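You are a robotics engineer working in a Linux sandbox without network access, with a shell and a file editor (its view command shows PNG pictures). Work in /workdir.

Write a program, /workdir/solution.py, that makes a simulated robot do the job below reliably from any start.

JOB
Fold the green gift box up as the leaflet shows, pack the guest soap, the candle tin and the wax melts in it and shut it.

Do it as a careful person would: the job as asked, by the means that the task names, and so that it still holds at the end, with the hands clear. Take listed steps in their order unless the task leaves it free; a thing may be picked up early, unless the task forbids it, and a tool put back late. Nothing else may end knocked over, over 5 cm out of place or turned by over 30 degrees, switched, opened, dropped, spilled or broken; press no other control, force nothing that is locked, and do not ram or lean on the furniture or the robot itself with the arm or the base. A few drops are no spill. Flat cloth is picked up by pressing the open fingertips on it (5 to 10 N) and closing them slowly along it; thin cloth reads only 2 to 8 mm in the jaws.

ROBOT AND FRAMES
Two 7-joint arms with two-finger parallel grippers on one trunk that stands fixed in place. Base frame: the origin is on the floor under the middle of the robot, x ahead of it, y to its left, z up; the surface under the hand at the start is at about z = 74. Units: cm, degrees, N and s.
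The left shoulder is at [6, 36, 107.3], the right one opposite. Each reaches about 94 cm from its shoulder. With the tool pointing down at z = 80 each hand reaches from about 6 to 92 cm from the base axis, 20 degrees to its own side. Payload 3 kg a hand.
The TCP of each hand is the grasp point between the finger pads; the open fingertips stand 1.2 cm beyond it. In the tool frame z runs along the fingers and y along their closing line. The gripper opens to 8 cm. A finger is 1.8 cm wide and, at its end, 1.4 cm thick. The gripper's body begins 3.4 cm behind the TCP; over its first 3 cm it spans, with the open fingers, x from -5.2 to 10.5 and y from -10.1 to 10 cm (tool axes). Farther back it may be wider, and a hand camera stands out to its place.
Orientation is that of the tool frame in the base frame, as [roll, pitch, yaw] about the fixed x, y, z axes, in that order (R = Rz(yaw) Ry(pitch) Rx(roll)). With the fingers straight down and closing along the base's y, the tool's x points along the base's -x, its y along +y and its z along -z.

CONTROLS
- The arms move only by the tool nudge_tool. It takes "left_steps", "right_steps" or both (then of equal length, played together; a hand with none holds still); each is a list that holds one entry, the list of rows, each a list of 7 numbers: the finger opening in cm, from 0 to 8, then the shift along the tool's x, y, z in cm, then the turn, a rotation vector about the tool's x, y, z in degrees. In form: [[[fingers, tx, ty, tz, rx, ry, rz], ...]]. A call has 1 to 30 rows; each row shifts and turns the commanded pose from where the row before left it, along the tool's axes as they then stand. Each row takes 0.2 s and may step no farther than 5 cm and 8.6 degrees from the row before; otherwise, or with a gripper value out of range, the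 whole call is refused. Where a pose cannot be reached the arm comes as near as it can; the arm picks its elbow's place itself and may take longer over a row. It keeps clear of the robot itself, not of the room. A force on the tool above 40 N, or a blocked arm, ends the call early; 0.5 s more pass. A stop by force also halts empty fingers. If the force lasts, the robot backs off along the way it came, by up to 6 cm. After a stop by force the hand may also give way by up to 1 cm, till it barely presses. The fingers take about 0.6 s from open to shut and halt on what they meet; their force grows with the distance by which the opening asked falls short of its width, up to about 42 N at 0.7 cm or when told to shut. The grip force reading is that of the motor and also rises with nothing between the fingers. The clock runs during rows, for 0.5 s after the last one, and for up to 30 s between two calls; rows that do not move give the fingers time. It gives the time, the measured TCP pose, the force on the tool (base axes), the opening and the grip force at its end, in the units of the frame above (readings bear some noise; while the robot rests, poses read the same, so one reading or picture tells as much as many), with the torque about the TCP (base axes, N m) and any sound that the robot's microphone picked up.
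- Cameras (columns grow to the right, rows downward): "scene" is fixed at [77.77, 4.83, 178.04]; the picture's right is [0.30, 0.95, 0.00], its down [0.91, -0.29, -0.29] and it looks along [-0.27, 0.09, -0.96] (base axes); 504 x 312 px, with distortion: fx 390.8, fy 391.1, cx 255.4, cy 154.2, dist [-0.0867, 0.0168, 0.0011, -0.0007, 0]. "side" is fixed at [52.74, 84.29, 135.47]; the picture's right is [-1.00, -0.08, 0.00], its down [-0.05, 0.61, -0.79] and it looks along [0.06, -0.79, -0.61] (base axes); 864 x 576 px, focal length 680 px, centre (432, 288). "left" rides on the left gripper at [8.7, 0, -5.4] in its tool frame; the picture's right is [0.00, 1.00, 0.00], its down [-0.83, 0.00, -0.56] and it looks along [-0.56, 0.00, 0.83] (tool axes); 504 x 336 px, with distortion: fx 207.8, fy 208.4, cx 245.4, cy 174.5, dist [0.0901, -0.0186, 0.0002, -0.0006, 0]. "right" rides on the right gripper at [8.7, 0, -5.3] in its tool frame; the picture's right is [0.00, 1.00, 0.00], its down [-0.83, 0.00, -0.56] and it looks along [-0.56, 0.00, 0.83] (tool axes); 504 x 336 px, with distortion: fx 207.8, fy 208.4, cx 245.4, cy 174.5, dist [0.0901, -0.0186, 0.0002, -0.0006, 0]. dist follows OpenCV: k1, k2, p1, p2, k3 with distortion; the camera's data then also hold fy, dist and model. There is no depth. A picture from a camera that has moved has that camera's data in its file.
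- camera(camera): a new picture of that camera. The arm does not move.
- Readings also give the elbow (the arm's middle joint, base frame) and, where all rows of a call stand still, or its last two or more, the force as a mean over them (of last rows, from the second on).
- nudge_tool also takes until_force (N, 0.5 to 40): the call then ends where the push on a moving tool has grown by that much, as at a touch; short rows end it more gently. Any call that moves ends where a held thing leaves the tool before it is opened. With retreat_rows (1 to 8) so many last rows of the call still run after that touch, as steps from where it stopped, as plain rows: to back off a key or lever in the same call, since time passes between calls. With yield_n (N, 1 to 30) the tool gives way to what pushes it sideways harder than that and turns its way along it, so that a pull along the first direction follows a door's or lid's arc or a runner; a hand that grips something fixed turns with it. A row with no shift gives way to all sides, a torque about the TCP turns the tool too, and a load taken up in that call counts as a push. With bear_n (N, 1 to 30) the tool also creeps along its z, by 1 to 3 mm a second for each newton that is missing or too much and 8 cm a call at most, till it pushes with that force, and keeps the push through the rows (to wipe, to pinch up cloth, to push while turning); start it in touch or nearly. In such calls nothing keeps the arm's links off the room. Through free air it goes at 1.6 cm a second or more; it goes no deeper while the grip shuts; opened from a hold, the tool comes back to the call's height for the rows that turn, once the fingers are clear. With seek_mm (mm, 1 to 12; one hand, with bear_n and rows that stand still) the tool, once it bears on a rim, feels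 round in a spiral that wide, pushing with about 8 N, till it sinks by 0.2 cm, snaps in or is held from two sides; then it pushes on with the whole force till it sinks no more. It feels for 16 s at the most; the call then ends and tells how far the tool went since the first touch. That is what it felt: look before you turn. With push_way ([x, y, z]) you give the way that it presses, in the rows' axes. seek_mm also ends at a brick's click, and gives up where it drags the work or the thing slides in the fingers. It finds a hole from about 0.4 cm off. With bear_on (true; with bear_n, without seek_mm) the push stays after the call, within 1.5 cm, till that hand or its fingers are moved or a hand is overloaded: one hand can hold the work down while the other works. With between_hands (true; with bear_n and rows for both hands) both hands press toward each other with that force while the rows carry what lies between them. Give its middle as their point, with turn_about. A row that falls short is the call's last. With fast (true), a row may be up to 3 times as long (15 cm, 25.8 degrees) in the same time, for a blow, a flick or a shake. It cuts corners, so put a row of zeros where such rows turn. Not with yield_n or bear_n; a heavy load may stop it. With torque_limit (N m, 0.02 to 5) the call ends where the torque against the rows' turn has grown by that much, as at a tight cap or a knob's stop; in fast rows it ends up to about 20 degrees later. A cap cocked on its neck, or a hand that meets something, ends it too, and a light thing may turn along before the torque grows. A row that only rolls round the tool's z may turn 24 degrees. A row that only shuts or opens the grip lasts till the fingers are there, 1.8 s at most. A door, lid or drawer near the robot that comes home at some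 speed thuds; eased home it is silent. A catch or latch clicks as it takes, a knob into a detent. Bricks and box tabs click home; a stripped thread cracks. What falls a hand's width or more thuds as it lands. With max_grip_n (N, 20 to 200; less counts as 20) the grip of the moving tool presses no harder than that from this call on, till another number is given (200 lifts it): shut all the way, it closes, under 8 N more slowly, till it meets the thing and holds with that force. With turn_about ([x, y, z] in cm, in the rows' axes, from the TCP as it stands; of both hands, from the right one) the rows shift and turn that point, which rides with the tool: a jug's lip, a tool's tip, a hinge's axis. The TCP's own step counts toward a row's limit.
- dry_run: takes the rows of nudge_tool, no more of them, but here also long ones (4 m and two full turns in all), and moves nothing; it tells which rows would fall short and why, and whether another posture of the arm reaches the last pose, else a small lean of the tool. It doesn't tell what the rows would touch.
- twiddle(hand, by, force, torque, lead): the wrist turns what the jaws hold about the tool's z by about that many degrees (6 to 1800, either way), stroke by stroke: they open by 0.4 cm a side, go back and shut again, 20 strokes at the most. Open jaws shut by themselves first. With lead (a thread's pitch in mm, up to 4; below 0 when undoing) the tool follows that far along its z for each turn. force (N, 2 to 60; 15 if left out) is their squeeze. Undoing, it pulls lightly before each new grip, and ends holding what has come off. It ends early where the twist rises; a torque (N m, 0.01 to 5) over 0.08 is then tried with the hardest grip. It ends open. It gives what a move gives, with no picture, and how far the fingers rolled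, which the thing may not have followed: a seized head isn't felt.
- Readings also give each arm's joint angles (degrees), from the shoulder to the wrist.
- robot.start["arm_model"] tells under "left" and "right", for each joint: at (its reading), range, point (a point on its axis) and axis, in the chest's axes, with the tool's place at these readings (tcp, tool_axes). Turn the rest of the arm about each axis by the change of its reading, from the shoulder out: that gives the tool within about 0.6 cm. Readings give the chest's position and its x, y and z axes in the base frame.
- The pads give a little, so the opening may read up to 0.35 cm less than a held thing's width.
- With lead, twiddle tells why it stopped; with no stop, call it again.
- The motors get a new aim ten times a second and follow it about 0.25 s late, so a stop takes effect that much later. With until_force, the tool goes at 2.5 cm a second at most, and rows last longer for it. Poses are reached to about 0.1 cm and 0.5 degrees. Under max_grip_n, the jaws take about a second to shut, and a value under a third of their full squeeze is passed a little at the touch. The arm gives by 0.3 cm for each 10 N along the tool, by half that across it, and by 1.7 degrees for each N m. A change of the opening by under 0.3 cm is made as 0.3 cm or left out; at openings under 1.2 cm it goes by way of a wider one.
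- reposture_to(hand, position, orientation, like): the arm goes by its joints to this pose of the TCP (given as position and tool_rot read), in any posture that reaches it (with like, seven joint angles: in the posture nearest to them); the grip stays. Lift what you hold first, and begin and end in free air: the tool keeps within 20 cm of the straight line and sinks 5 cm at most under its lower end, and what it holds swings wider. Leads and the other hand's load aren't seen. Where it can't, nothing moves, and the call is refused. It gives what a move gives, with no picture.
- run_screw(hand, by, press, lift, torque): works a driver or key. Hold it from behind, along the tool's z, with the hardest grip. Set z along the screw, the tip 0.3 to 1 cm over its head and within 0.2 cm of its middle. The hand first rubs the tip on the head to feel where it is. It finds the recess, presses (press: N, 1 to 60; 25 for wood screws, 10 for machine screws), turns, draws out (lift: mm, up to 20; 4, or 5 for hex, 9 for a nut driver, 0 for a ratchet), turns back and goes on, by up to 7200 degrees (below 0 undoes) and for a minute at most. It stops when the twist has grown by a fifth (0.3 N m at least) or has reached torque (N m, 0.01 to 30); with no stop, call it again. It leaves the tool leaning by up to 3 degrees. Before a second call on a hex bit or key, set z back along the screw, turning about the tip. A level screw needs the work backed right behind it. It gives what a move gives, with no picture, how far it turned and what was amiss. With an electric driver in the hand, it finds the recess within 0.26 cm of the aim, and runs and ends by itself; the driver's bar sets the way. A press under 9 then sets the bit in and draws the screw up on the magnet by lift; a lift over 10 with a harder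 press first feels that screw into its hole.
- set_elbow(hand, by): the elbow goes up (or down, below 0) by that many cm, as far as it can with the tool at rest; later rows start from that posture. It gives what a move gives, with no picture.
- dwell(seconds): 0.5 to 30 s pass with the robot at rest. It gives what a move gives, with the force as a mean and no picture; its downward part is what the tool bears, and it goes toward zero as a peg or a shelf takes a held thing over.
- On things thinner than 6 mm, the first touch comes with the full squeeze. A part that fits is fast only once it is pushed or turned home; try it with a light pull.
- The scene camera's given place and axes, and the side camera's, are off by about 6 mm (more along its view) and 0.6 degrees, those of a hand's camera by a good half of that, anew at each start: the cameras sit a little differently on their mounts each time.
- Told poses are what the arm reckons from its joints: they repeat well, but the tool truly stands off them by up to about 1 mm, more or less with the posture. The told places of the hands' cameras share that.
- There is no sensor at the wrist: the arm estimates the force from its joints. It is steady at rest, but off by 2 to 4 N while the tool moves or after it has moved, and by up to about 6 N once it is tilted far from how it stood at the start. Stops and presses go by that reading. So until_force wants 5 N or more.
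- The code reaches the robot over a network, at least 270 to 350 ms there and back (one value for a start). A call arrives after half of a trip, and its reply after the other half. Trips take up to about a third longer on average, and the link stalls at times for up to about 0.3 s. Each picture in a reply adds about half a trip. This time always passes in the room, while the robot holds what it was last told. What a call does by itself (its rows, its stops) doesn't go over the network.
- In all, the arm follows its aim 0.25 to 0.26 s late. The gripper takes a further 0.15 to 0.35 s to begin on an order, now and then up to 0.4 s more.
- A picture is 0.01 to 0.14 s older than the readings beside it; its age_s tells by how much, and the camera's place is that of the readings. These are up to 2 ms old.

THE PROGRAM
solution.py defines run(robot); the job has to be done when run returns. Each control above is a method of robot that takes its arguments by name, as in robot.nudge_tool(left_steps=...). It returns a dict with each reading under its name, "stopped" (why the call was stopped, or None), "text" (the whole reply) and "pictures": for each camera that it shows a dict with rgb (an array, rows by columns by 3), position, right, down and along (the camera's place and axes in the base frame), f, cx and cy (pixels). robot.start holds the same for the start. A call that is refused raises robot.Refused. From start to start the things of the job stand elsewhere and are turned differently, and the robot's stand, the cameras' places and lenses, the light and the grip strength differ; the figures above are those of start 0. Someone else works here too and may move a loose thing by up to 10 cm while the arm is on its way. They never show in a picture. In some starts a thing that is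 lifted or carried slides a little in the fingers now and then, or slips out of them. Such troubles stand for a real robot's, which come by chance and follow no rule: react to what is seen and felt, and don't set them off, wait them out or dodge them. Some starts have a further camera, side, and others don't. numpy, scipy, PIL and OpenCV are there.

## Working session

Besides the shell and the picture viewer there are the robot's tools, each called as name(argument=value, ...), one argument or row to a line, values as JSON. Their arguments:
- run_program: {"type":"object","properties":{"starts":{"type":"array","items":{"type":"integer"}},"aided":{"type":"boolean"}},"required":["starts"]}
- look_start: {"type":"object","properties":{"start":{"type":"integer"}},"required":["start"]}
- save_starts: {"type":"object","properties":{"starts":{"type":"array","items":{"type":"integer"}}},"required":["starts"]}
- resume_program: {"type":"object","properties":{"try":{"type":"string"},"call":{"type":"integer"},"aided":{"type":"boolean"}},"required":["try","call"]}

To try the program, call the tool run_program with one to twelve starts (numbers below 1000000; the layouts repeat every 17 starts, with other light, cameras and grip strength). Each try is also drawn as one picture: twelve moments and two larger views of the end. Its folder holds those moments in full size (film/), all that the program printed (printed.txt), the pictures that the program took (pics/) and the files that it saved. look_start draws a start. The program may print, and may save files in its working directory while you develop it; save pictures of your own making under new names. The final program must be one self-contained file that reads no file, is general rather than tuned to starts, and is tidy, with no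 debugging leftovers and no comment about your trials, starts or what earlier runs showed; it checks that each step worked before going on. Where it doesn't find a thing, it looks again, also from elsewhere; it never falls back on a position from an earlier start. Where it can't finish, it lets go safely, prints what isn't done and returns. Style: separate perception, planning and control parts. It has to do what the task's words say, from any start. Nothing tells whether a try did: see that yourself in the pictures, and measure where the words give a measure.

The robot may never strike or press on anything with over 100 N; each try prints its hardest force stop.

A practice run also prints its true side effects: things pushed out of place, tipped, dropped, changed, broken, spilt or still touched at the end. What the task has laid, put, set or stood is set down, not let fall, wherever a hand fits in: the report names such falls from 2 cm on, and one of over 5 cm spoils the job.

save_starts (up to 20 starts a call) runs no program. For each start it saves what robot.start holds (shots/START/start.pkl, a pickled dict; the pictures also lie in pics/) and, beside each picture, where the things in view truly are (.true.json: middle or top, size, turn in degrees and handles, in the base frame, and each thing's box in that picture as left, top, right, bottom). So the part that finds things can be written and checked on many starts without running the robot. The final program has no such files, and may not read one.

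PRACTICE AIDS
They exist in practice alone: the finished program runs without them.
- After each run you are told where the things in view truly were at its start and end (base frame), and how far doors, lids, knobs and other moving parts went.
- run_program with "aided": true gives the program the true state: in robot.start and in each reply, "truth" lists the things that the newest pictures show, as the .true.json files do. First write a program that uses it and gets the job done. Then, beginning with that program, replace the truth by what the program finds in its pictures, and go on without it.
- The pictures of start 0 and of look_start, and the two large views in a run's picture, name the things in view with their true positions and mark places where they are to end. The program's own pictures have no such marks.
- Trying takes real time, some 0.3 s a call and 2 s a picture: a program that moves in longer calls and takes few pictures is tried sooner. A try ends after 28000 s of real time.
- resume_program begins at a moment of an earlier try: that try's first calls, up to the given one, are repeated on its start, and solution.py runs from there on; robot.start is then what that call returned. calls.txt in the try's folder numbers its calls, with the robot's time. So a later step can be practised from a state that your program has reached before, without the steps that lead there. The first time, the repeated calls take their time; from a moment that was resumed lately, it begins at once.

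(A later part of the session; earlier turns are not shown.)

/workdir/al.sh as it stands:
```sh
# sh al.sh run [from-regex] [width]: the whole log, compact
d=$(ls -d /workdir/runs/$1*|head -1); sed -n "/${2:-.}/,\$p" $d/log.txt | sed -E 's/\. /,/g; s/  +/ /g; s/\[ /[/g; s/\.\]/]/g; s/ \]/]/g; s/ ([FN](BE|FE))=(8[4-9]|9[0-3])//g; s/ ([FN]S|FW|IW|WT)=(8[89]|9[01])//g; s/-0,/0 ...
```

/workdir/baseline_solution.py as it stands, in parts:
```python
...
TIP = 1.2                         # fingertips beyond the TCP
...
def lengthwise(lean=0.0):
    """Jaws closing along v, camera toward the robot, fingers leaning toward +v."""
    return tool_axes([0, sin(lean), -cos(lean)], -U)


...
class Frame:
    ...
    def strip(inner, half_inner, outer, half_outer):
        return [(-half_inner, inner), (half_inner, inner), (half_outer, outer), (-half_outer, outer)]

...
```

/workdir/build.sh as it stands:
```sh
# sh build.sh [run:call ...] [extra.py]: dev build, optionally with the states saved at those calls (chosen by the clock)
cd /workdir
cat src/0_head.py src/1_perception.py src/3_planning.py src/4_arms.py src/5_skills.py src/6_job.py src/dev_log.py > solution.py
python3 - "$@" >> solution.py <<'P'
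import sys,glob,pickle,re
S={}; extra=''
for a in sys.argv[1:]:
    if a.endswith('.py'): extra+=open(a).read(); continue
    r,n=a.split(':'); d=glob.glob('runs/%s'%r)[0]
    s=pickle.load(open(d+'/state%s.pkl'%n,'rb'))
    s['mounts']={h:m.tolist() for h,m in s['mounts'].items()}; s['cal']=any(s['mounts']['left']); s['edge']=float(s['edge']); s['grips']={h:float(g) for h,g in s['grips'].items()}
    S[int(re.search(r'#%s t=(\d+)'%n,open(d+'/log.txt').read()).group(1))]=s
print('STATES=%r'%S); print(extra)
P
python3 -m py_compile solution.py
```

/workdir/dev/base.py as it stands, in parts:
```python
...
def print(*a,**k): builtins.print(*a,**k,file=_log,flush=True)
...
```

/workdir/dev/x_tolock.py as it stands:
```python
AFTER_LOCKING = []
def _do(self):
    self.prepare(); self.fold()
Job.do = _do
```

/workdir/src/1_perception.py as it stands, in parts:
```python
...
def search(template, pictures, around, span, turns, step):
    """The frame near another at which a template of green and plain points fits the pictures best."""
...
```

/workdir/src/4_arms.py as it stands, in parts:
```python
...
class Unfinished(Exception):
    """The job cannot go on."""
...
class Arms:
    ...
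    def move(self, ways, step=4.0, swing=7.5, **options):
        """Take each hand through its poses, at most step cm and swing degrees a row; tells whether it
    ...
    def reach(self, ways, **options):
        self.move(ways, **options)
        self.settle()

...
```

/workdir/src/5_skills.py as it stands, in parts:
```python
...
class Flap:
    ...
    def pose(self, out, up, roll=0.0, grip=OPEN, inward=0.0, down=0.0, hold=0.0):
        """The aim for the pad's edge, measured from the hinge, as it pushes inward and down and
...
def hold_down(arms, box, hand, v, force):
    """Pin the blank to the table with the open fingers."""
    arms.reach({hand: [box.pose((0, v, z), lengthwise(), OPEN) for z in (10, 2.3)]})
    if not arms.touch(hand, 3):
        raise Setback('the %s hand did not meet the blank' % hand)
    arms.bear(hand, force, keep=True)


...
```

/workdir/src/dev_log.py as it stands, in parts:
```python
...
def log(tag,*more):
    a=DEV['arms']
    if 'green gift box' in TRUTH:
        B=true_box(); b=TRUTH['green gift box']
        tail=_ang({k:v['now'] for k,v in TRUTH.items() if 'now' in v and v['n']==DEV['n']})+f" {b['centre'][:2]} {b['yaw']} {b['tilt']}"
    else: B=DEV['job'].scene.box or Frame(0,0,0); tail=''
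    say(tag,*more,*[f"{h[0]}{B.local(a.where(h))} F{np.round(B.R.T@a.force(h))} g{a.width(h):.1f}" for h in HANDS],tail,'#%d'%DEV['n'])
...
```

```bash
cd /workdir && for r in 117 118; do sh al.sh $r . 190 | grep -v -E '^(ITEMS|OFF|ears|STOP.*left the tool)' | sed -E 's/ l\[[^]]*\] F\[[^]]*\] g[0-9.]+//; s/ (Fw|Nw|FS|NS)=[0-9]+//g' | cut -c1-120; done
```

```text
== crease the front wall 0 #0 t=370
front up r[-0.1 -6, 8.5] F[1,-2, 4] g6.0 FW=56 IW=75 WT=12 [51.9, 5.0] -3.0 0 #6
SEEN 0.9 [51.9 4.9] -3.3 F=19 FW=37 IW=9 err [0.0 -0.1] 0.7 FW=12 IW=-30 WT=8 #13
== lock the front wall 0 #13 t=401
over r[0.1 -9.8 5.7] F[0,-1, 2] g5.3 FW=58 IW=94 WT=10 [51.9, 5.1] -4.0 0 #21
(pressed r[0.1 -9.5 4.2] F[-4,-3,20] g5.3 FW=58 IW=111 WT=10 [51.9, 5.1] -4.0 0 #22
(-6.6, 4.1, 10, 3.4) r[0.2 -8.4 4.6] F[-4,-3,18] g4.4 FW=69 IW=111 NFE=121 WT=6 [51.9, 5.1] -4.0 0 #23
(-6.2, 3.9, 0, 2.8) r[0.2 -7.7 4.9] F[-4,-8,22] g4.5 FW=77 IW=108 NFE=128 WT=5 [51.9, 5.1] -4.0 0 #24
STOP stopped in row 4 (right hand): the force on the tool passed its limit at 44 N (the readings are from after the stop
SETBACK stopped in row 4 (right hand): the force on the tool passed its limit at 44 N (the readings are from r[0.0 -7.5 
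SEEN 0.9 [52.1 5.0] -3.3 F=19 FW=24 IW=75 NBE=94 err [0.0 -0.0] -0.3 FW=-17 IW=11 WT=73 #32
== lock the front wall 1 #32 t=444
(pressed r[0.0 -8.7 4.2] F[2,1,2] g3.2 BW=1 FBE=100 FW=67 IW=76 NBE=104 WT=1 [52.3, 5.9] -4.0 1 #41
(-6.6, 4.1, 10, 3.4) r[0.0 -9.2 3.9] F[1,0,2] g3.4 FBE=100 FW=65 IW=67 NBE=104 WT=2 [52.3, 5.9] -4.0 0 #42
(-6.2, 3.9, 0, 2.8) r[0, -8.4 3.9] F[1,0, 0] g3.0 FBE=100 FW=78 IW=65 NBE=104 WT=2 [52.3, 5.9] -4.0 0 #43
(-5.4, 3, 0, 3.5) r[-0.0 -8, 3.0] F[0,0,3] g3.5 FBE=100 FW=78 IW=76 NBE=104 WT=3 [52.3, 5.9] -4.0 0 #44
(-5.4, 1.1, 0, 3.5) r[0, -8.0 1.2] F[1,0,2] g3.5 FBE=100 FW=74 IW=99 NBE=104 WT=6 [52.3, 5.9] -4.0 0 #45
(-6.4, 1.3, 0, 2.4) r[-0.0 -8.9 1.1] F[0,-4, 1] g2.6 FBE=103 FW=62 IW=109 NBE=107 WT=4 [52.3, 6.1] -4.0 0 #46
(-7.2, 1.6, 0, 1.6) r[0.0 -9.0 1.6] F[-1, 2,-2] g2.6 BW=2 FBE=104 FW=60 IW=109 NBE=107 WT=4 [52.3, 6.1] -4.0 2 #47
centred r[-0.0 -9.0 1.8] F[-1, 1,-1] g2.6 BW=2 FW=59 IW=109 L=1 WT=5 [52.2, 6.1] -3.0 2 #49
palm r[-0.0 -9.0 1.0] F[0,0, 1] g2.6 FW=61 IW=109 WT=5 [52.2, 6.1] -3.0 0 #51
tabs 5 1.2 r[-0.0 -9.0 1.0] F[-1,-1, 5] g2.6 FW=61 IW=109 WT=5 [52.2, 6.1] -3.0 0 #52
tabs 5 0.0 r[-0.0 -9.0 1.0] F[-1,-1, 5] g2.6 FW=61 IW=109 WT=5 [52.2, 6.1] -3.0 0 #53
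tabs 18 0.0 r[-0.0 -9.0 1.0] F[-3,-4,16] g2.6 FW=61 IW=109 WT=5 [52.3, 6.1] -3.0 0 #54
tabs 18 1.2 r[-0.0 -9.0 1.0] F[-4,-5,18] g2.6 FW=60 IW=110 WT=5 [52.3, 6.1] -3.0 0 #55
tabs 18 0.0 r[-0.0 -9.0 1,] F[-4,-6,18] g2.6 FW=60 IW=110 WT=5 [52.3, 6.1] -3.0 0 #56
tabs 18 1.2 r[-0.0 -9.0 1,] F[-4,-6,18] g2.6 FW=60 IW=110 WT=5 [52.3, 6.1] -3.0 0 #57
tabs 5 1.2 r[-0.0 -9.0 1,] F[0,-1, 4] g2.6 FW=60 IW=111 WT=5 [52.3, 6.1] -3.0 0 #58
tabs 5 0.0 r[-0.0 -9.0 1,] F[0,-1, 4] g2.6 FW=60 IW=110 WT=5 [52.3, 6.1] -3.0 0 #59
tabs 24 0.0 r[0.0 -9.2 0.8] F[-4,-7,22] g2.6 FW=58 IW=112 WT=5 [52.3, 6.2] -3.0 0 #60
tabs 24 1.2 r[-0.0 -9.3 0.8] F[-4,-8,24] g2.6 FW=58 IW=113 WT=5 [52.4, 6.3] -3.0 0 #61
tabs 24 0.0 r[0, -9.3 0.8] F[-4,-7,24] g2.6 FW=58 IW=114 WT=5 [52.4, 6.4] -3.0 0 #62
tabs 24 1.2 r[0.0 -9.3 0.7] F[-5,-8,26] g2.6 BW=-0 FW=57 IW=114 WT=5 [52.4, 6.4] -3.0 0 #63
tabs 5 1.2 r[-0.0 -9.3 0.7] F[0,-2, 8] g2.6 FW=57 IW=114 WT=5 [52.3, 6.4] -3.0 0 #64
tabs 5 0.0 r[0.0 -9.3 0.7] F[-1,-4,10] g2.6 FW=57 IW=114 WT=5 [52.2, 6.4] -3.0 0 #65
tabs 30 0.0 r[0.0 -9.3 0.7] F[-7,-7,30] g2.6 FW=57 IW=114 WT=5 [52.3, 6.5] -3.0 0 #66
tabs 30 1.2 r[-0.0 -9.3 0.6] F[-6,-7,29] g2.6 BW=-1 FW=57 IW=115 WT=5 [52.4, 6.5] -3.0 1 #67
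tabs 30 0.0 r[0.0 -9.4 0.6] F[-5,-5,30] g2.6 BW=-1 FW=57 IW=115 WT=5 [52.4, 6.6] -3.0 1 #68
tabs 30 1.2 r[0.0 -9.4 0.6] F[-4,-5,30] g2.6 BW=-1 FW=57 IW=115 WT=5 [52.4, 6.6] -3.0 1 #69
tabs 5 1.2 r[0.0 -9.3 0.6] F[2,0,4] g2.6 FW=57 IW=115 WT=5 [52.3, 6.5] -3.0 0 #70
tabs 5 0.0 r[-0.0 -9.3 0.6] F[1,0, 6] g2.6 FW=57 IW=115 WT=5 [52.3, 6.5] -3.0 0 #71
tabs 30 0.0 r[0.0 -9.3 0.6] F[-8,-8,31] g2.6 FW=57 IW=115 WT=5 [52.3, 6.5] -3.0 0 #72
tabs 30 1.2 r[0.0 -9.3 0.6] F[-5,-7,31] g2.6 FW=57 IW=116 WT=5 [52.3, 6.5] -3.0 0 #73
tabs 30 0.0 r[0.0 -9.3 0.6] F[-5,-7,28] g2.6 FW=57 IW=116 WT=5 [52.3, 6.5] -3.0 0 #74
tabs 30 1.2 r[0.0 -9.3 0.6] F[-5,-7,30] g2.6 FW=57 IW=116 WT=5 [52.3, 6.5] -3.0 0 #75
seated r[0.0 -9.3 0.6] F[-4,-7,28] g2.6 FW=57 IW=116 WT=5 [52.3, 6.5] -3.0 0 #76
seated r[0.0 -9.2 0.6] F[-5,-7,30] g2.6 FW=57 IW=116 WT=5 [52.3, 6.5] -3.0 0 #77
SEEN 0.8 [52.3 6.4] -2.7 F=19 FW=24 IW=80 NBE=94 err [-0.0 -0.0] 0.3 FW=-18 IW=11 WT=78 #84
== lock the front wall 2 #84 t=552
(pressed r[-0.1 -8.9 4.2] F[0, 3, 2] g4.9 BW=2 FBE=105 FW=54 IW=107 NBE=108 WT=0 [52.5, 7.5] -3.0 2 #92
(-6.6, 4.1, 10, 3.4) r[-0.1 -9.3 3.8] F[-2, 3, 1] g4.8 BW=2 FBE=106 FW=52 IW=117 NBE=108 WT=2 [52.5, 7.5] -3.0 2 #93
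(-6.2, 3.9, 0, 2.8) r[-0.0 -8.6 4,] F[0, 1, 0] g4.8 BW=2 FBE=106 FW=63 IW=116 NBE=108 WT=2 [52.5, 7.5] -3.0 2 #94
(-5.4, 3, 0, 3.5) r[-0.0 -8.1 3.3] F[-1,-1, 5] g4.8 FBE=104 FW=71 IW=115 NBE=106 [52.5, 7.5] -3.0 0 #95
STOP stopped in row 2 (right hand): the force on the tool passed its limit at 40 N (the readings are from after the stop
SETBACK stopped in row 2 (right hand): the force on the tool passed its limit at 40 N (the readings are from r[-0.0 -8.2
MOVED green gift box [0.1 0.7 -2.8] #99
SEEN 0.8 [52.7 8.1] -2.5 F=19 FW=24 IW=75 NBE=94 err [0.0 -0.0] 0.5 FW=-18 WT=73 #104
== lock the front wall 3 #104 t=598
(pressed r[-0.0 -9.1 4.2] F[-1, 3, 1] g4.8 BW=3 FBE=108 FW=52 IW=116 NBE=112 WT=-2 [52.9, 9.3] -3.0 2 #112
(-6.6, 4.1, 10, 3.4) r[-0.0 -9.3 4.0] F[-1, 4, 1] g4.7 BW=3 FBE=109 FW=50 IW=122 NBE=112 WT=-1 [52.9, 9.3] -3.0 3 #113
(-6.2, 3.9, 0, 2.8) r[0.0 -8.8 4.2] F[0,-1, 4] g4.8 BW=3 FBE=111 FW=60 IW=119 NBE=114 WT=1 [52.9, 9.4] -3.0 3 #114
(-5.4, 3, 0, 3.5) r[-0.0 -8.7 3.3] F[-2,-3, 6] g4.8 BW=1 FBE=110 FW=65 IW=118 L=-1 NBE=113 WT=2 [52.9, 9.5] -3.0 0 #115
STOP stopped in row 6 (right hand): the force on the tool passed its limit at 52 N (the readings are from after the stop
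SETBACK stopped in row 6 (right hand): the force on the tool passed its limit at 52 N (the readings are from r[-0.0 -8.5
MOVED green gift box [-0.2 -5.6 12.1] #119
MOVED green gift box [2.1 -0.3 0.6] #120
MOVED green gift box [0.8 -1.6 -15.6] #121
HEARD thud #121
SEEN 0.8 [55.8 1.4] 9.4 F=19 FW=92 IW=29 err [0.1 -0.0] 0.4 FW=57 IW=-44 WT=30 #124
== lock the front wall 4 #124 t=645
over r[0.0 -9.7 5.6] F[1,0, 1] g5.3 BW=1 FW=72 L=-1 WT=3 [55.8, 1.5] 9.0 0 #132
(pressed r[0.0 -9.4 3.9] F[-3,0,13] g5.4 BW=1 FW=72 IW=114 L=-1 WT=6 [55.8, 1.5] 9.0 0 #133
(-6.6, 4.1, 10, 3.4) r[0.1 -8.3 4.4] F[-3,-2,16] g3.4 BW=1 FW=75 IW=115 L=-1 NFE=96 WT=6 [55.8, 1.4] 9.0 0 #134
(-6.2, 3.9, 0, 2.8) r[0.0 -7.5 3.9] F[-2,0, 3] g2.9 BW=1 FW=87 IW=124 L=-1 WT=7 [55.8, 1.4] 9.0 0 #135
(-5.4, 3, 0, 3.5) r[0.0 -7.1 3.0] F[-1,0, 4] g3.5 BW=1 IW=125 L=-1 WT=8 [55.8, 1.4] 9.0 0 #136
(-5.4, 1.1, 0, 3.5) r[0.0 -7.1 1.2] F[-2,-2, 6] g3.6 BW=1 IW=131 L=-1 WT=7 [55.8, 1.4] 9.0 0 #137
(-6.4, 1.3, 0, 2.4) r[0.0 -7.2 1.2] F[0,6,2] g3.5 BW=1 IW=135 L=-1 WT=3 [55.8, 1.4] 9.0 0 #138
(-7.2, 1.6, 0, 1.6) r[0.0 -7.1 1.4] F[1, 7,-2] g3.5 BW=1 IW=136 L=-1 WT=2 [55.8, 0.9] 9.0 1 #139
centred r[0.0 -7.7 1.7] F[-1,0,-1] g3.0 BW=1 FBE=81 IW=143 L=-1 NBE=80 WT=6 [55.9, 1.2] 9.0 12 #141
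palm r[0.0 -7.7 1.1] F[-1, 0, 2] g3.0 BW=1 FBE=81 IW=143 L=-1 NBE=80 WT=6 [55.9, 1.2] 9.0 13 #143
tabs 5 1.2 r[0.0 -7.7 1.1] F[0,0, 2] g2.9 BW=1 FBE=81 IW=142 L=-1 NBE=80 WT=6 [55.9, 1.2] 9.0 13 #144
tabs 5 0.0 r[0.0 -7.7 1.1] F[0,-1, 2] g2.9 BW=1 FBE=81 IW=142 L=-1 NBE=80 WT=6 [55.9, 1.2] 9.0 13 #145
tabs 18 0.0 r[0.0 -7.7 1.0] F[-4,-3,16] g2.9 BW=1 FBE=81 IW=142 L=-1 NBE=80 WT=7 [55.9, 1.2] 9.0 13 #146
tabs 18 1.2 r[0.0 -7.7 1.0] F[-5,-4,17] g2.9 BW=1 FBE=81 IW=142 L=-1 NBE=80 WT=7 [55.9, 1.3] 9.0 13 #147
tabs 18 0.0 r[0.1 -7.7 1.0] F[-5,-3,17] g2.9 BW=1 FBE=81 IW=142 L=-1 NBE=80 WT=8 [55.9, 1.3] 9.0 13 #148
tabs 18 1.2 r[0.1 -7.7 1.0] F[-5,-4,20] g2.9 BW=1 FBE=81 IW=142 L=-1 NBE=80 WT=8 [55.9, 1.3] 9.0 13 #149
tabs 5 1.2 r[-0.0 -7.7 1.1] F[-4,-1, 6] g2.9 BW=1 FBE=81 IW=142 L=-1 NBE=80 WT=8 [55.8, 1.2] 10.0 13 #150
tabs 5 0.0 r[-0.0 -7.7 1.1] F[-2,-1, 4] g2.9 BW=1 FBE=81 IW=142 L=-1 NBE=80 WT=8 [55.8, 1.2] 10.0 13 #151
tabs 24 0.0 r[0.0 -7.7 1.0] F[-8,-4,22] g2.9 BW=1 FBE=81 IW=142 L=-1 NBE=80 WT=9 [55.8, 1.2] 10.0 13 #152
tabs 24 1.2 r[-0.0 -7.8 1.0] F[-8,-4,22] g2.9 BW=1 FBE=81 IW=142 L=-1 NBE=80 WT=9 [55.9, 1.3] 10.0 13 #153
tabs 24 0.0 r[-0.0 -7.7 1.0] F[-8,-3,24] g2.9 BW=1 FBE=81 IW=141 L=-1 NBE=80 WT=9 [55.9, 1.3] 10.0 13 #154
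tabs 24 1.2 r[0.0 -7.7 1.0] F[-7,-2,23] g2.9 BW=1 FBE=81 IW=141 L=-1 NBE=80 WT=9 [55.9, 1.3] 10.0 13 #155
tabs 5 1.2 r[-0.0 -7.8 1.0] F[-3,-1, 5] g2.9 BW=1 FBE=81 IW=141 L=-1 NBE=80 WT=9 [55.8, 1.3] 10.0 13 #156
tabs 5 0.0 r[-0.0 -7.8 1.0] F[-4,0, 5] g2.9 BW=1 FBE=81 IW=141 L=-1 NBE=80 WT=9 [55.8, 1.3] 10.0 13 #157
tabs 30 0.0 r[0.0 -7.7 1.0] F[-12, -4, 31] g2.9 BW=1 FBE=81 IW=141 L=-1 NBE=80 WT=9 [55.8, 1.3] 10.0 13 #158
tabs 30 1.2 r[0.0 -7.7 1.0] F[-9,-3,26] g2.9 BW=1 FBE=81 IW=141 L=-1 NBE=80 WT=9 [55.9, 1.3] 10.0 13 #159
tabs 30 0.0 r[0.0 -7.7 1.0] F[-8,-3,28] g2.9 BW=1 FBE=81 IW=141 L=-1 NBE=80 WT=10 [55.9, 1.3] 10.0 13 #160
tabs 30 1.2 r[-0.0 -7.8 1.0] F[-10, -3, 28] g2.9 BW=1 FBE=81 IW=141 L=-1 NBE=80 WT=10 [56.0, 1.4] 10.0 13 #161
tabs 5 1.2 r[-0.0 -7.7 1.1] F[1,0,6] g2.9 BW=1 FBE=81 IW=141 L=-1 NBE=80 WT=10 [55.8, 1.3] 10.0 14 #162
tabs 5 0.0 r[0.0 -7.8 1.1] F[-1, 0, 3] g2.9 BW=1 FBE=81 IW=141 L=-1 NBE=80 WT=10 [55.7, 1.3] 10.0 13 #163
tabs 30 0.0 r[0.0 -7.7 1.0] F[-13, -5, 33] g2.9 BW=1 FBE=81 IW=141 L=-1 NBE=80 WT=10 [55.8, 1.3] 10.0 13 #164
tabs 30 1.2 r[0.0 -7.7 1.0] F[-7,-3,33] g2.9 BW=1 FBE=81 IW=141 L=-1 NBE=80 WT=10 [55.9, 1.3] 10.0 13 #165
tabs 30 0.0 r[0.0 -7.8 1.0] F[-4,-3,32] g2.9 BW=1 FBE=81 IW=141 L=-1 NBE=80 WT=10 [55.9, 1.4] 10.0 13 #166
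tabs 30 1.2 r[0.1 -7.8 1.0] F[-7,-3,29] g2.9 BW=1 FBE=81 IW=141 L=-1 NBE=80 WT=10 [55.9, 1.4] 10.0 13 #167
seated r[0.0 -7.8 1.0] F[-3,-1,30] g2.9 BW=1 FBE=81 IW=141 L=-1 NBE=80 WT=10 [56.0, 1.4] 10.0 14 #168
seated r[0.0 -7.7 1.0] F[-4,-2,33] g2.9 BW=1 FBE=81 IW=141 L=-1 NBE=80 WT=10 [56.0, 1.4] 10.0 14 #169
SEEN 0.9 [55.7 2.1] 9.4 F=19 FW=41 IW=55 NBE=83 NFE=81 err [-0.0 0.0] -0.6 FBE=4 FW=-12 IW=-30 NFE=-6 WT=54 #175
STOPPED could not lock the front wall r[4.7 -12.7 22.9] F[1,1,0] g8.0 BW=1 FBE=81 F=18 FW=52 IW=86 L=-1 WT=2 [55.8, 2.1]
END t=762 real=474 r[6.5 -12.7 27.5] F[-1, 1, 0] g8.0 BW=1 FBE=81 F=18 FW=52 IW=86 L=-1 WT=2 [55.8, 2.1] 10.0 0 #177
== crease the front wall 0 #0 t=402
front up r[0.0 -6.1 8.5] F[1,-3, 2] g6.0 FW=54 IW=78 WT=12 [54.9, 6.6] 2.0 0 #6
SEEN 0.9 [54.9 6.6] 2.2 F=19 FW=38 IW=9 err [0.0 0,] 0.2 FW=14 IW=-32 WT=8 #13
== lock the front wall 0 #13 t=434
over r[0.1 -9.7 5.7] F[-1,-6, 3] g5.3 FW=46 IW=76 WT=6 [54.9, 6.6] 2.0 0 #22
(pressed r[0.1 -11.5 3.4] F[0,-5, 4] g5.3 FBE=119 FW=14 IW=83 NBE=116 WT=5 [54.9, 8.6] 2.0 0 #23
(-6.6, 4.1, 10, 3.4) r[0.1 -11.1 3.9] F[-1,-10, 5] g3.5 FBE=128 FW=28 IW=106 NBE=122 WT=10 [54.9, 9.3] 2.0 0 #24
(-6.2, 3.9, 0, 2.8) r[0.1 -10.7 3.9] F[1,-6, 5] g2.9 FBE=130 FW=30 IW=111 NBE=126 WT=9 [54.9, 9.7] 2.0 0 #25
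(-5.4, 3, 0, 3.5) r[0.1 -10.2 3.0] F[1,-5, 5] g3.5 FBE=130 FW=22 IW=133 NBE=126 WT=9 [54.9, 9.7] 2.0 0 #26
(-5.4, 1.1, 0, 3.5) r[0.0 -10.1 1.1] F[-3,-2, 4] g3.5 FBE=130 FW=1 IW=155 NBE=126 WT=9 [54.9, 9.7] 2.0 0 #27
(-6.4, 1.3, 0, 2.4) r[0, -10.4 1.3] F[-2, 1, 2] g2.4 FBE=130 IW=155 NBE=126 WT=7 [54.9, 9.7] 2.0 0 #28
(-7.2, 1.6, 0, 1.6) r[0.0 -10.7 1.6] F[-1, 3, 3] g1.6 FBE=130 IW=149 NBE=126 WT=5 [54.9, 9.7] 2.0 0 #29
centred r[0.0 -10.7 2.0] F[-2,-2, 9] g1.0 IW=149 WT=1 [54.9, 9.6] 2.0 0 #31
palm r[-0.0 -10.9 2.1] F[0,1,3] g1.3 IW=145 WT=3 [55.0, 9.9] 2.0 0 #33
tabs 5 1.2 r[-0.0 -10.8 2.0] F[-2, 2, 5] g1.3 IW=145 WT=3 [55.0, 9.8] 2.0 0 #34
tabs 5 0.0 r[0.0 -11.1 2.7] F[-2,-2, 7] g0.8 IW=137 WT=0 [55.0, 9.9] 2.0 0 #35
tabs 18 0.0 r[0, -10.7 2.2] F[-3, 3,16] g0.9 IW=147 [55.0, 9.9] 2.0 0 #36
tabs 18 1.2 r[-0.1 -10.7 1.4] F[-5, 3,17] g1.7 IW=155 [55.1, 9.8] 2.0 0 #37
tabs 18 0.0 r[-0.1 -10.8 1.4] F[-5, 3,17] g1.7 IW=156 [55.1, 9.8] 2.0 0 #38
tabs 18 1.2 r[-0.1 -10.7 1.4] F[-6, 2,18] g1.7 IW=156 [55.1, 9.8] 2.0 0 #39
tabs 5 1.2 r[-0.1 -10.8 1.7] F[-1, 0, 5] g1.6 IW=152 WT=1 [55.1, 9.8] 2.0 0 #40
tabs 5 0.0 r[-0.1 -11.1 2.6] F[-2,-4, 7] g0.9 IW=139 [55.1, 9.9] 2.0 0 #41
tabs 24 0.0 r[-0.1 -11.0 2.4] F[-8,0,23] g0.9 IW=142 [55.2, 10.0] 2.0 0 #42
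tabs 24 1.2 r[-0.2 -10.8 1.3] F[-8,-1,24] g1.8 BW=-0 IW=156 WT=2 [55.2, 9.9] 2.0 0 #43
tabs 24 0.0 r[-0.2 -10.8 1.3] F[-6,0,21] g1.8 BW=-0 IW=156 WT=2 [55.2, 9.9] 2.0 0 #44
tabs 24 1.2 r[-0.2 -10.8 1.3] F[-7,-1,24] g1.8 BW=-0 IW=156 WT=2 [55.2, 9.9] 2.0 0 #45
tabs 5 1.2 r[-0.2 -10.8 1.6] F[-1, 2, 6] g1.6 BW=-0 IW=151 WT=1 [55.2, 9.9] 2.0 0 #46
tabs 5 0.0 r[-0.2 -11.1 2.6] F[-2,-2, 6] g0.9 BW=-0 IW=139 [55.2, 9.9] 2.0 0 #47
tabs 30 0.0 r[-0.2 -10.9 2.2] F[-8,-2,30] g0.9 BW=-0 IW=145 WT=-0 [55.3, 10.0] 2.0 0 #48
tabs 30 1.2 r[-0.2 -10.7 1.3] F[-8,-1,28] g1.7 BW=-0 IW=156 WT=1 [55.2, 9.9] 2.0 0 #49
tabs 30 0.0 r[-0.3 -10.7 1.3] F[-8,-1,28] g1.7 BW=-0 IW=156 WT=1 [55.3, 9.9] 2.0 0 #50
tabs 30 1.2 r[-0.3 -10.7 1.3] F[-9,-1,29] g1.7 BW=-0 IW=156 WT=2 [55.3, 9.9] 2.0 0 #51
tabs 5 1.2 r[-0.2 -10.8 1.6] F[2,3,6] g1.6 BW=-0 IW=152 WT=1 [55.3, 9.9] 2.0 0 #52
tabs 5 0.0 r[-0.3 -11.1 2.6] F[-2,-2, 6] g0.9 BW=-0 IW=139 [55.3, 10.0] 2.0 0 #53
tabs 30 0.0 r[-0.3 -10.9 2.2] F[-8,-1,29] g0.9 BW=-0 IW=145 WT=-0 [55.3, 10.0] 2.0 0 #54
STOP stopped in row 6 (right hand): the force on the tool passed its limit at 40 N (the readings are from after the stop
SETBACK stopped in row 6 (right hand): the force on the tool passed its limit at 40 N (the readings are from r[-0.2 -9.8
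MOVED green gift box [0.1 -2.7 0,] #56
SEEN 0.9 [55.4 7.5] 2.5 F=19 FW=48 IW=93 err [0.1 -0.0] 0.5 FW=38 WT=84 #63
== lock the front wall 1 #63 t=572
(pressed r[0.0 -7.9 4.3] F[0, 2,-1] g3.0 FW=11 IW=92 WT=8 [55.4, 7.6] 2.0 0 #72
(-6.6, 4.1, 10, 3.4) r[0.0 -8.4 3.9] F[0,0, 0] g3.4 FW=10 IW=92 WT=8 [55.4, 7.6] 2.0 0 #73
(-6.2, 3.9, 0, 2.8) r[0.0 -7.7 4.0] F[-1,-2,-0] g2.8 FW=10 IW=92 WT=8 [55.4, 7.6] 2.0 0 #74
(-5.4, 3, 0, 3.5) r[0.0 -7.2 3.1] F[0, 0, 2] g3.5 FW=10 IW=92 WT=8 [55.4, 7.6] 2.0 0 #75
(-5.4, 1.1, 0, 3.5) r[0.0 -7.2 1.2] F[-1, 2,-0] g3.5 FW=10 IW=92 WT=8 [55.4, 7.6] 2.0 0 #76
(-6.4, 1.3, 0, 2.4) r[0.0 -7.6 1.4] F[-2,0, 2] g2.4 FW=10 IW=92 WT=8 [55.4, 7.6] 2.0 0 #77
(-7.2, 1.6, 0, 1.6) r[0.0 -8.0 1.7] F[-1,0,-1] g1.6 FW=10 IW=92 WT=8 [55.4, 7.6] 2.0 0 #78
centred r[0.0 -8.0 1.8] F[-2, 1,-0] g0.0 FW=10 IW=92 WT=8 [55.4, 7.6] 2.0 0 #80
palm r[0.0 -8.0 0.8] F[-1,-1, 2] g1.2 FW=6 IW=96 WT=8 [55.4, 7.6] 2.0 0 #82
tabs 5 1.2 r[0.0 -8.0 0.5] F[0,-2, 3] g1.2 FW=3 IW=99 WT=8 [55.4, 7.6] 2.0 0 #83
tabs 5 0.0 r[0.0 -8.0 0.3] F[-2,-1, 5] g0.0 FW=2 IW=101 WT=8 [55.4, 7.6] 2.0 0 #84
tabs 18 0.0 r[0.0 -8.0 0.3] F[-7,-4,18] g0.0 FW=2 IW=101 WT=8 [55.4, 7.6] 2.0 0 #85
tabs 18 1.2 r[0.0 -7.3 0.2] F[-6,-1,20] g1.1 FW=0 IW=98 WT=8 [55.5, 7.1] 2.0 0 #86
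tabs 18 0.0 r[0.0 -7.5 0.3] F[-5,-1,19] g0.0 IW=98 WT=8 [55.5, 7.3] 2.0 0 #87
tabs 18 1.2 r[0.0 -7.3 0.3] F[-4,0,19] g1.1 FW=0 IW=98 WT=8 [55.5, 7.1] 2.0 0 #88
tabs 5 1.2 r[0.0 -7.3 0.3] F[-4,-1, 4] g1.2 FW=1 IW=97 WT=8 [55.4, 6.9] 2.0 0 #89
tabs 5 0.0 r[0.0 -7.3 0.3] F[-4,0, 5] g0.0 FW=1 IW=97 WT=8 [55.4, 6.9] 2.0 0 #90
tabs 24 0.0 r[0, -7.4 0.3] F[-10, -5, 23] g0.0 IW=98 WT=8 [55.5, 7.0] 2.0 0 #91
tabs 24 1.2 r[0.0 -7, 0.3] F[-8,-2,25] g1.2 IW=99 WT=9 [55.5, 6.8] 2.0 0 #92
tabs 24 0.0 r[0.1 -7.1 0.3] F[-5,-2,24] g0.0 FW=1 IW=99 WT=9 [55.5, 6.9] 2.0 0 #93
tabs 24 1.2 r[0.0 -6.9 0.3] F[-5,-2,24] g1.1 FW=1 IW=99 WT=9 [55.6, 6.8] 2.0 0 #94
tabs 5 1.2 r[0.1 -7.0 0.3] F[0,1,5] g1.2 FW=1 IW=99 WT=9 [55.4, 6.7] 2.0 0 #95
tabs 5 0.0 r[0.1 -7, 0.3] F[-1,0, 4] g0.0 FW=1 IW=99 WT=9 [55.4, 6.6] 2.0 0 #96
tabs 30 0.0 r[0.0 -6.9 0.3] F[-11, -7, 30] g0.0 FW=1 IW=99 WT=9 [55.5, 6.6] 2.0 0 #97
STOP stopped in row 1 (right hand): the force on the tool passed its limit at 45 N (the readings are from after the stop
SETBACK stopped in row 1 (right hand): the force on the tool passed its limit at 45 N (the readings are from r[-0.0 -6.6
SEEN 0.9 [55.7 3.5] 3.1 F=19 FW=34 IW=78 err [0.1 0.0] 0.1 FW=25 IW=-15 WT=70 #107
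== lock the front wall 2 #107 t=666
(pressed r[-0.0 -7.9 4.2] F[0,0,0] g3.0 FW=10 IW=93 WT=8 [55.7, 3.5] 3.0 0 #115
(-6.6, 4.1, 10, 3.4) r[0.0 -8.2 3.8] F[-2,-1, 1] g3.4 FW=9 IW=92 WT=8 [55.7, 3.5] 3.0 0 #116
(-6.2, 3.9, 0, 2.8) r[-0.0 -7.6 3.8] F[-1,0, 2] g2.8 FW=9 IW=92 WT=8 [55.7, 3.5] 3.0 0 #117
(-5.4, 3, 0, 3.5) r[-0.0 -7.1 3.0] F[-2, 1, 2] g3.5 FW=9 IW=92 WT=8 [55.7, 3.5] 3.0 0 #118
(-5.4, 1.1, 0, 3.5) r[-0.0 -7.1 1.1] F[-1,-1, 0] g3.5 FW=9 IW=92 WT=8 [55.7, 3.5] 3.0 0 #119
(-6.4, 1.3, 0, 2.4) r[-0.0 -7.6 1.3] F[0, 0, 0] g2.4 FW=9 IW=92 WT=8 [55.7, 3.5] 3.0 0 #120
(-7.2, 1.6, 0, 1.6) r[-0.0 -8, 1.6] F[1,0, 1] g1.6 FW=9 IW=92 WT=8 [55.7, 3.5] 3.0 0 #121
centred r[-0.0 -7.9 1.8] F[0, 1,-1] g0.0 FW=9 IW=92 WT=8 [55.7, 3.5] 3.0 0 #123
palm r[0.0 -7.9 0.7] F[-1,0, 2] g1.2 FW=6 IW=95 WT=8 [55.7, 3.5] 3.0 0 #125
tabs 5 1.2 r[0.0 -8, 0.3] F[-1, 1, 2] g1.2 FW=2 IW=100 WT=8 [55.7, 3.5] 3.0 0 #126
tabs 5 0.0 r[0.0 -7.9 0.3] F[-3,-2, 5] g0.0 FW=1 IW=100 WT=8 [55.7, 3.5] 3.0 0 #127
tabs 18 0.0 r[0.0 -7.9 0.3] F[-5,-4,17] g0.0 FW=1 IW=100 WT=8 [55.7, 3.5] 3.0 0 #128
tabs 18 1.2 r[0.1 -7.6 0.3] F[-6,-2,18] g1.1 IW=98 WT=8 [55.7, 3.2] 3.0 0 #129
tabs 18 0.0 r[0.1 -7.7 0.3] F[-5,-2,18] g0.0 IW=97 WT=8 [55.7, 3.3] 3.0 0 #130
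tabs 18 1.2 r[0.0 -7.3 0.3] F[-4, 1,18] g1.1 IW=97 WT=8 [55.8, 3.1] 3.0 0 #131
tabs 5 1.2 r[0.0 -7.3 0.3] F[0,1,5] g1.2 IW=97 WT=8 [55.8, 3.0] 3.0 0 #132
tabs 5 0.0 r[0.0 -7.7 0.3] F[-1,0, 5] g0.0 IW=96 WT=8 [55.7, 3.2] 3.0 0 #133
tabs 24 0.0 r[0.0 -7.6 0.3] F[-6,-4,24] g0.0 IW=96 WT=8 [55.7, 3.2] 3.0 0 #134
tabs 24 1.2 r[0.0 -7.1 0.2] F[-6, 0,24] g1.2 IW=98 WT=8 [55.8, 3.0] 3.0 0 #135
tabs 24 0.0 r[0.0 -7.3 0.3] F[-7,-1,23] g0.0 IW=98 WT=8 [55.8, 3.1] 3.0 0 #136
tabs 24 1.2 r[0.0 -7.3 0.3] F[-5, 1,25] g1.0 IW=97 WT=8 [55.8, 3.1] 3.0 0 #137
tabs 5 1.2 r[0.0 -7.3 0.3] F[-2, 0, 5] g1.2 IW=97 WT=8 [55.7, 2.9] 3.0 0 #138
tabs 5 0.0 r[0.0 -7.5 0.3] F[0,-1, 5] g0.0 IW=97 WT=8 [55.7, 3.0] 3.0 0 #139
tabs 30 0.0 r[0.0 -7.5 0.3] F[-12, -7, 30] g0.0 IW=97 WT=8 [55.7, 3.0] 3.0 0 #140
STOP stopped in row 1 (right hand): the force on the tool passed its limit at 45 N (the readings are from after the stop
SETBACK stopped in row 1 (right hand): the force on the tool passed its limit at 45 N (the readings are from r[0.0 -7.5 
SEEN 0.9 [55.8 3.0] 3.5 F=19 FW=100 IW=84 err [0.1 -0.0] 0.5 FW=92 IW=5 WT=79 #149
== lock the front wall 3 #149 t=760
STOP stopped in row 6 (right hand): the force on the tool passed its limit at 46 N (the readings are from after the stop
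SETBACK stopped in row 6 (right hand): the force on the tool passed its limit at 46 N (the readings are from r[0.0 -10.1
SEEN 0.9 [55.8 3.0] 3.6 F=19 FW=37 IW=87 err [0.0 -0.0] 0.6 FW=28 IW=-6 WT=81 #165
== lock the front wall 4 #165 t=793
(pressed r[0.1 -7.8 4.2] F[-1, 1, 0] g3.0 FW=11 IW=92 WT=8 [55.8, 3.0] 3.0 0 #174
(-6.6, 4.1, 10, 3.4) r[0.1 -8.2 3.7] F[-1,0,-1] g3.4 FW=10 IW=92 WT=8 [55.9, 3.0] 3.0 0 #175
(-6.2, 3.9, 0, 2.8) r[0.0 -7.4 3.7] F[0,0, 1] g2.8 FW=10 IW=92 WT=8 [55.9, 3.0] 3.0 0 #176
(-5.4, 3, 0, 3.5) r[0.0 -7, 3.0] F[-1,-2, 2] g3.5 FW=10 IW=92 WT=8 [55.9, 3.0] 3.0 0 #177
(-5.4, 1.1, 0, 3.5) r[0.0 -7.0 1.0] F[-1,0, 1] g3.5 FW=9 IW=92 WT=8 [55.9, 3.0] 3.0 0 #178
(-6.4, 1.3, 0, 2.4) r[0.0 -7.4 1.2] F[-1, 0, 2] g2.4 FW=9 IW=92 WT=8 [55.9, 3.0] 3.0 0 #179
(-7.2, 1.6, 0, 1.6) r[0.0 -7.8 1.5] F[0, 1, 0] g1.6 FW=9 IW=92 WT=8 [55.9, 3.0] 3.0 0 #180
centred r[0.0 -7.7 1.7] F[-1,0,-1] g0.0 FW=9 IW=92 WT=8 [55.9, 3.0] 3.0 0 #182
palm r[0.1 -7.7 0.6] F[-1, 1, 2] g1.2 FW=5 IW=97 WT=8 [55.9, 3.0] 3.0 0 #184
tabs 5 1.2 r[0.0 -7.7 0.3] F[-1, 0, 4] g1.2 FW=2 IW=100 WT=8 [55.9, 3.0] 3.0 0 #185
tabs 5 0.0 r[0.0 -8, 0.3] F[-2,-1, 5] g0.0 FW=1 IW=99 WT=8 [55.9, 3.2] 3.0 0 #186
tabs 18 0.0 r[0.0 -8, 0.3] F[-7,-4,18] g0.0 FW=1 IW=99 WT=8 [55.9, 3.2] 3.0 0 #187
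tabs 18 1.2 r[0.1 -7.8 0.3] F[-7,-3,18] g1.1 IW=97 WT=8 [55.9, 3.1] 3.0 0 #188
tabs 18 0.0 r[0.1 -7.8 0.3] F[-6,-4,19] g0.0 IW=97 WT=8 [55.9, 3.1] 3.0 0 #189
tabs 18 1.2 r[0.2 -7.9 0.3] F[-3,-4,18] g1.2 FW=0 IW=97 WT=8 [55.9, 3.2] 3.0 0 #190
tabs 5 1.2 r[0.1 -8.0 0.3] F[0,0,5] g1.2 FW=1 IW=97 WT=8 [55.9, 3.3] 3.0 0 #191
tabs 5 0.0 r[0.1 -7.8 0.3] F[1,-1, 5] g0.0 FW=1 IW=97 WT=8 [55.9, 3.2] 3.0 0 #192
tabs 24 0.0 r[0.1 -7.8 0.3] F[-6,-5,22] g0.0 FW=1 IW=98 WT=8 [55.9, 3.2] 3.0 0 #193
tabs 24 1.2 r[0.0 -7.4 0.2] F[-7, 2,23] g1.2 IW=98 WT=8 [56.0, 3.0] 3.0 0 #194
tabs 24 0.0 r[0.0 -7.7 0.3] F[-6, 1,24] g0.0 IW=97 WT=8 [56.0, 3.2] 3.0 0 #195
tabs 24 1.2 r[0.1 -7.3 0.2] F[-5, 2,24] g1.1 IW=97 WT=8 [56.0, 3.0] 3.0 0 #196
tabs 5 1.2 r[0.1 -7.3 0.3] F[-1, 1, 4] g1.2 IW=96 WT=8 [55.9, 2.7] 3.0 0 #197
tabs 5 0.0 r[0.1 -7.4 0.3] F[-3,0, 6] g0.0 IW=96 WT=8 [55.9, 2.7] 3.0 0 #198
tabs 30 0.0 r[0.1 -7.4 0.3] F[-11, -5, 29] g0.0 IW=96 WT=8 [55.9, 2.7] 3.0 0 #199
STOP stopped in row 1 (right hand): the force on the tool passed its limit at 52 N (the readings are from after the stop
SETBACK stopped in row 1 (right hand): the force on the tool passed its limit at 52 N (the readings are from r[0.0 -7.4 
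SEEN 0.8 [56.1 3.0] 3.7 F=19 FW=101 err [0.1 -0.0] -0.3 FW=93 IW=12 WT=83 #208
STOPPED could not lock the front wall r[4.7 -12.0 23.0] F[-2,-1, 0] g8.0 F=18 FW=8 IW=76 WT=5 [56.0, 3.1] 4.0 0 #208
END t=890 real=515 r[6.4 -12.0 27.7] F[-2,-1,-1] g8.0 F=18 FW=8 IW=76 WT=5 [56.0, 3.1] 4.0 0 #210
```

```bash
cd /workdir && cat > dev/x_arc.py <<'P'
def raise_front(arms, box):
    def outer_pad(v, z):
        return box.pose((0, v, z), lengthwise(14), 6.0, (0, -3, TIP))
    hold_down(arms, box, 'left', 9, 20)
    arms.reach({'right': [outer_pad(-20, 9), outer_pad(-20, 2.5)]})
    for w in ((-20, 0.6), (-18.2, 0.6), (-17.4, 2.7), (-16, 4.9), (-14, 6.7), (-11.7, 7.8), (-8.7, 8.2)):
        arms.move({'right': [outer_pad(*w)]}, step=0.5)
        log('arc')
    log('front up')
    arms.move({'right': [outer_pad(-15, 8.2), outer_pad(-18, 12)]}, step=1)
_lf=lock_front; ONCE=[1]
def lock_front(arms, box):
    if not ONCE: raise Unfinished('test')
    ONCE.pop(); _lf(arms, box)
P
cat dev/x_tolock.py >> dev/x_arc.py; sh build.sh 113_start1:185 113_start7:198 097_start14:213 dev/x_arc.py
cat > fr.sh <<'P'
# sh fr.sh run: the front's steps, very compact
for d in /workdir/runs/$1*; do echo "# $d"; grep -E "${2:-^(arc|front up|over|\(pressed|palm|HEARD|SETB|seated|tabs)}" $d/log.txt | python3 -c "
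import sys,re
for l in sys.stdin:
    m=re.search(r' r\[(.*?)\] F\[(.*?)\] g(\S+)',l)
    if not m: print(l.strip()[:30],end=' | '); continue
    n=lambda k:(re.search(r'\b%s=(-?\d+)'%k,l) or [0,'-'])[1]
    p=m[1].split(); F=m[2].replace('.','').split()
    print('%s (%.1f,%.1f) F%s,%s %s/%s/%s'%(l.split(' l[')[0][:14],float(p[1]),float(p[2]),F[1],F[2],n('FW'),n('WT'),n('IW')),end=' | ')
print()" | cut -c1-${3:-1100}; done
P
```

```text
(no output)
```

resume_program(
  try="113_start1",
  call=185,
  aided=true,
)

```text
start 1: the program ran to its end; ended at 457 s after 41 calls; force stops 1, the hardest at 44 N; side effects: none; picture: runs/119_start1/film.png
truly, at the start (base frame, cm): green gift box middle [57.3, 4.2, 74.1], turned -13.0 degrees; guest soap middle [42.4, -15.7, 75.1], turned 46.0 degrees; green gift box inside top [57.3, 4.3, 74.3], turned -13.0 degrees; candle tin middle [71.3, -14.5, 75.1], turned -150.0 degrees; wax melts middle [74.8, -27.8, 75.0], turned -30.0 degrees; green gift box back wall middle [59.9, 15.0, 74.1], turned to -0.0 degrees (shut 90.0, open 0.0); green gift box left back ear middle [49.5, 17.4, 74.1], turned to 0.0 degrees (shut 90.0, open 0.0); green gift box inner wall middle [53.4, -12.2, 74.1], turned to 0.0 degrees (shut 90.0, open 0.0); green gift box lid middle [62.3, 25.4, 74.1], turned to 0.0 degrees (shut 90.0, open 0.0); green gift box left side middle [46.9, 6.6, 74.1], turned to 0.0 degrees (shut 90.0, open 0.0); green gift box left lid wing middle [53.0, 27.9, 74.1], turned to 0.0 degrees (shut 90.0, open 0.0); green gift box wall top middle [54.1, -9.5, 74.1], turned to -0.0 degrees (shut 90.0, open 0.0); green gift box right back ear middle [70.2, 12.5, 74.1], turned to 0.0 degrees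 (shut 90.0, open 0.0); green gift box front wall middle [54.7, -6.7, 74.1], turned to -0.0 degrees (shut 90.0, open 0.0); green gift box right lid wing middle [71.8, 23.5, 74.1], turned to 0.0 degrees (shut 90.0, open 0.0); green gift box left front ear middle [44.3, -4.3, 74.1], turned to -0.0 degrees (shut 90.0, open 0.0)
truly, at the end (base frame, cm): green gift box middle [52.3, 8.5, 74.2], turned -3.0 degrees; guest soap middle [42.3, -23.9, 75.1], turned 47.0 degrees; green gift box inside top [52.3, 8.7, 74.3], turned -3.0 degrees; candle tin middle [71.3, -14.5, 75.1], turned -150.0 degrees; wax melts middle [74.8, -27.8, 75.0], turned -30.0 degrees; green gift box inner wall middle [51.6, -3.4, 80.5], turned to 64.0 degrees (shut 90.0, open 0.0); green gift box wall top middle [51.6, -4.0, 77.9], turned to 1.3 degrees (shut 90.0, open 0.0); green gift box right front ear middle [57.5, -0.3, 77.2], turned to 87.6 degrees (shut 90.0, open 0.0); green gift box right back ear middle [58.6, 16.5, 77.1], turned to 89.2 degrees (shut 90.0, open 0.0); green gift box front wall middle [51.7, -1.9, 75.9], turned to 44.2 degrees (shut 90.0, open 0.0); green gift box right lid wing middle [63.1, 30.1, 74.7], turned to 16.7 degrees (shut 90.0, open 0.0); green gift box lid middle [53.5, 30.3, 74.1], turned to 0.0 degrees (shut 90.0, open 0.0); green gift box left front ear middle [46.0, 0.4, 77.2], turned to 88.2 degrees (shut 90.0, open 0.0); green gift box back wall middle [52.9, 19.7, 74.2], turned to -0.0 degrees (shut 90.0, open 0.0); green gift box left back ear middle [46.8, 17.1, 77.2], turned to 91.9 degrees (shut 90.0, open 0.0); green gift box right side middle [60.9, 8.0, 76.6], turned to 79.0 degrees (shut 90.0, open 0.0)
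truly, parts that move: green gift box back wall turns from 90 (shut) to 0 (open) degrees: -0 at the start, -0 to -0 on the way, -0 at the end; green gift box left back ear turns from 90 (shut) to 0 (open) degrees: 0 at the start, 0 to 92.9 on the way, 91.9 at the end; green gift box inner wall turns from 90 (shut) to 0 (open) degrees: 0 at the start, 0 to 113.2 on the way, 64 at the end; green gift box lid turns from 90 (shut) to 0 (open) degrees: 0 at the start, 0 to 0 on the way, 0 at the end; green gift box left side turns from 90 (shut) to 0 (open) degrees: 0 at the start, 0 to 92.1 on the way, 77.1 at the end; green gift box left lid wing turns from 90 (shut) to 0 (open) degrees: 0 at the start, 0 to 16.8 on the way, 16.8 at the end; green gift box wall top turns from 90 (shut) to 0 (open) degrees: -0 at the start, -0 to 12.9 on the way, 1.3 at the end; green gift box right back ear turns from 90 (shut) to 0 (open) degrees: 0 at the start, 0 to 89.9 on the way, 89.2 at the end
Setback: stopped in row 2 (right hand): the force on the tool passed its limit at 44 N (the readings are from after the stop); the commanded pose is now the measured one
Stopped: test. Not done: fold the box, pack the guest soap, pack the candle tin, pack the wax melts, shut the box.
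```

```bash
cd /workdir; sh fr.sh 119
```

```text
# /workdir/runs/119_start1
arc (-17.2,1.4) F0,2 -/-/21 | arc (-15.6,1.4) F-5,3 -/-/22 | arc (-14.7,3.5) F-2,1 5/6/33 | arc (-13.2,5.7) F-1,0 16/9/38 | arc (-11.2,7.5) F-3,0 30/11/41 | arc (-8.9,8.7) F-4,3 46/12/44 | arc (-5.8,9.1) F-1,4 66/13/48 | front up (-5.8,9.1) F-1,4 66/13/48 | over (-9.8,5.7) F-1,2 60/11/92 | (pressed (-9.4,4.2) F-2,20 60/11/110 | SETBACK stoppe (-7.1,4.6) F-3,6 80/1/75 | 
```

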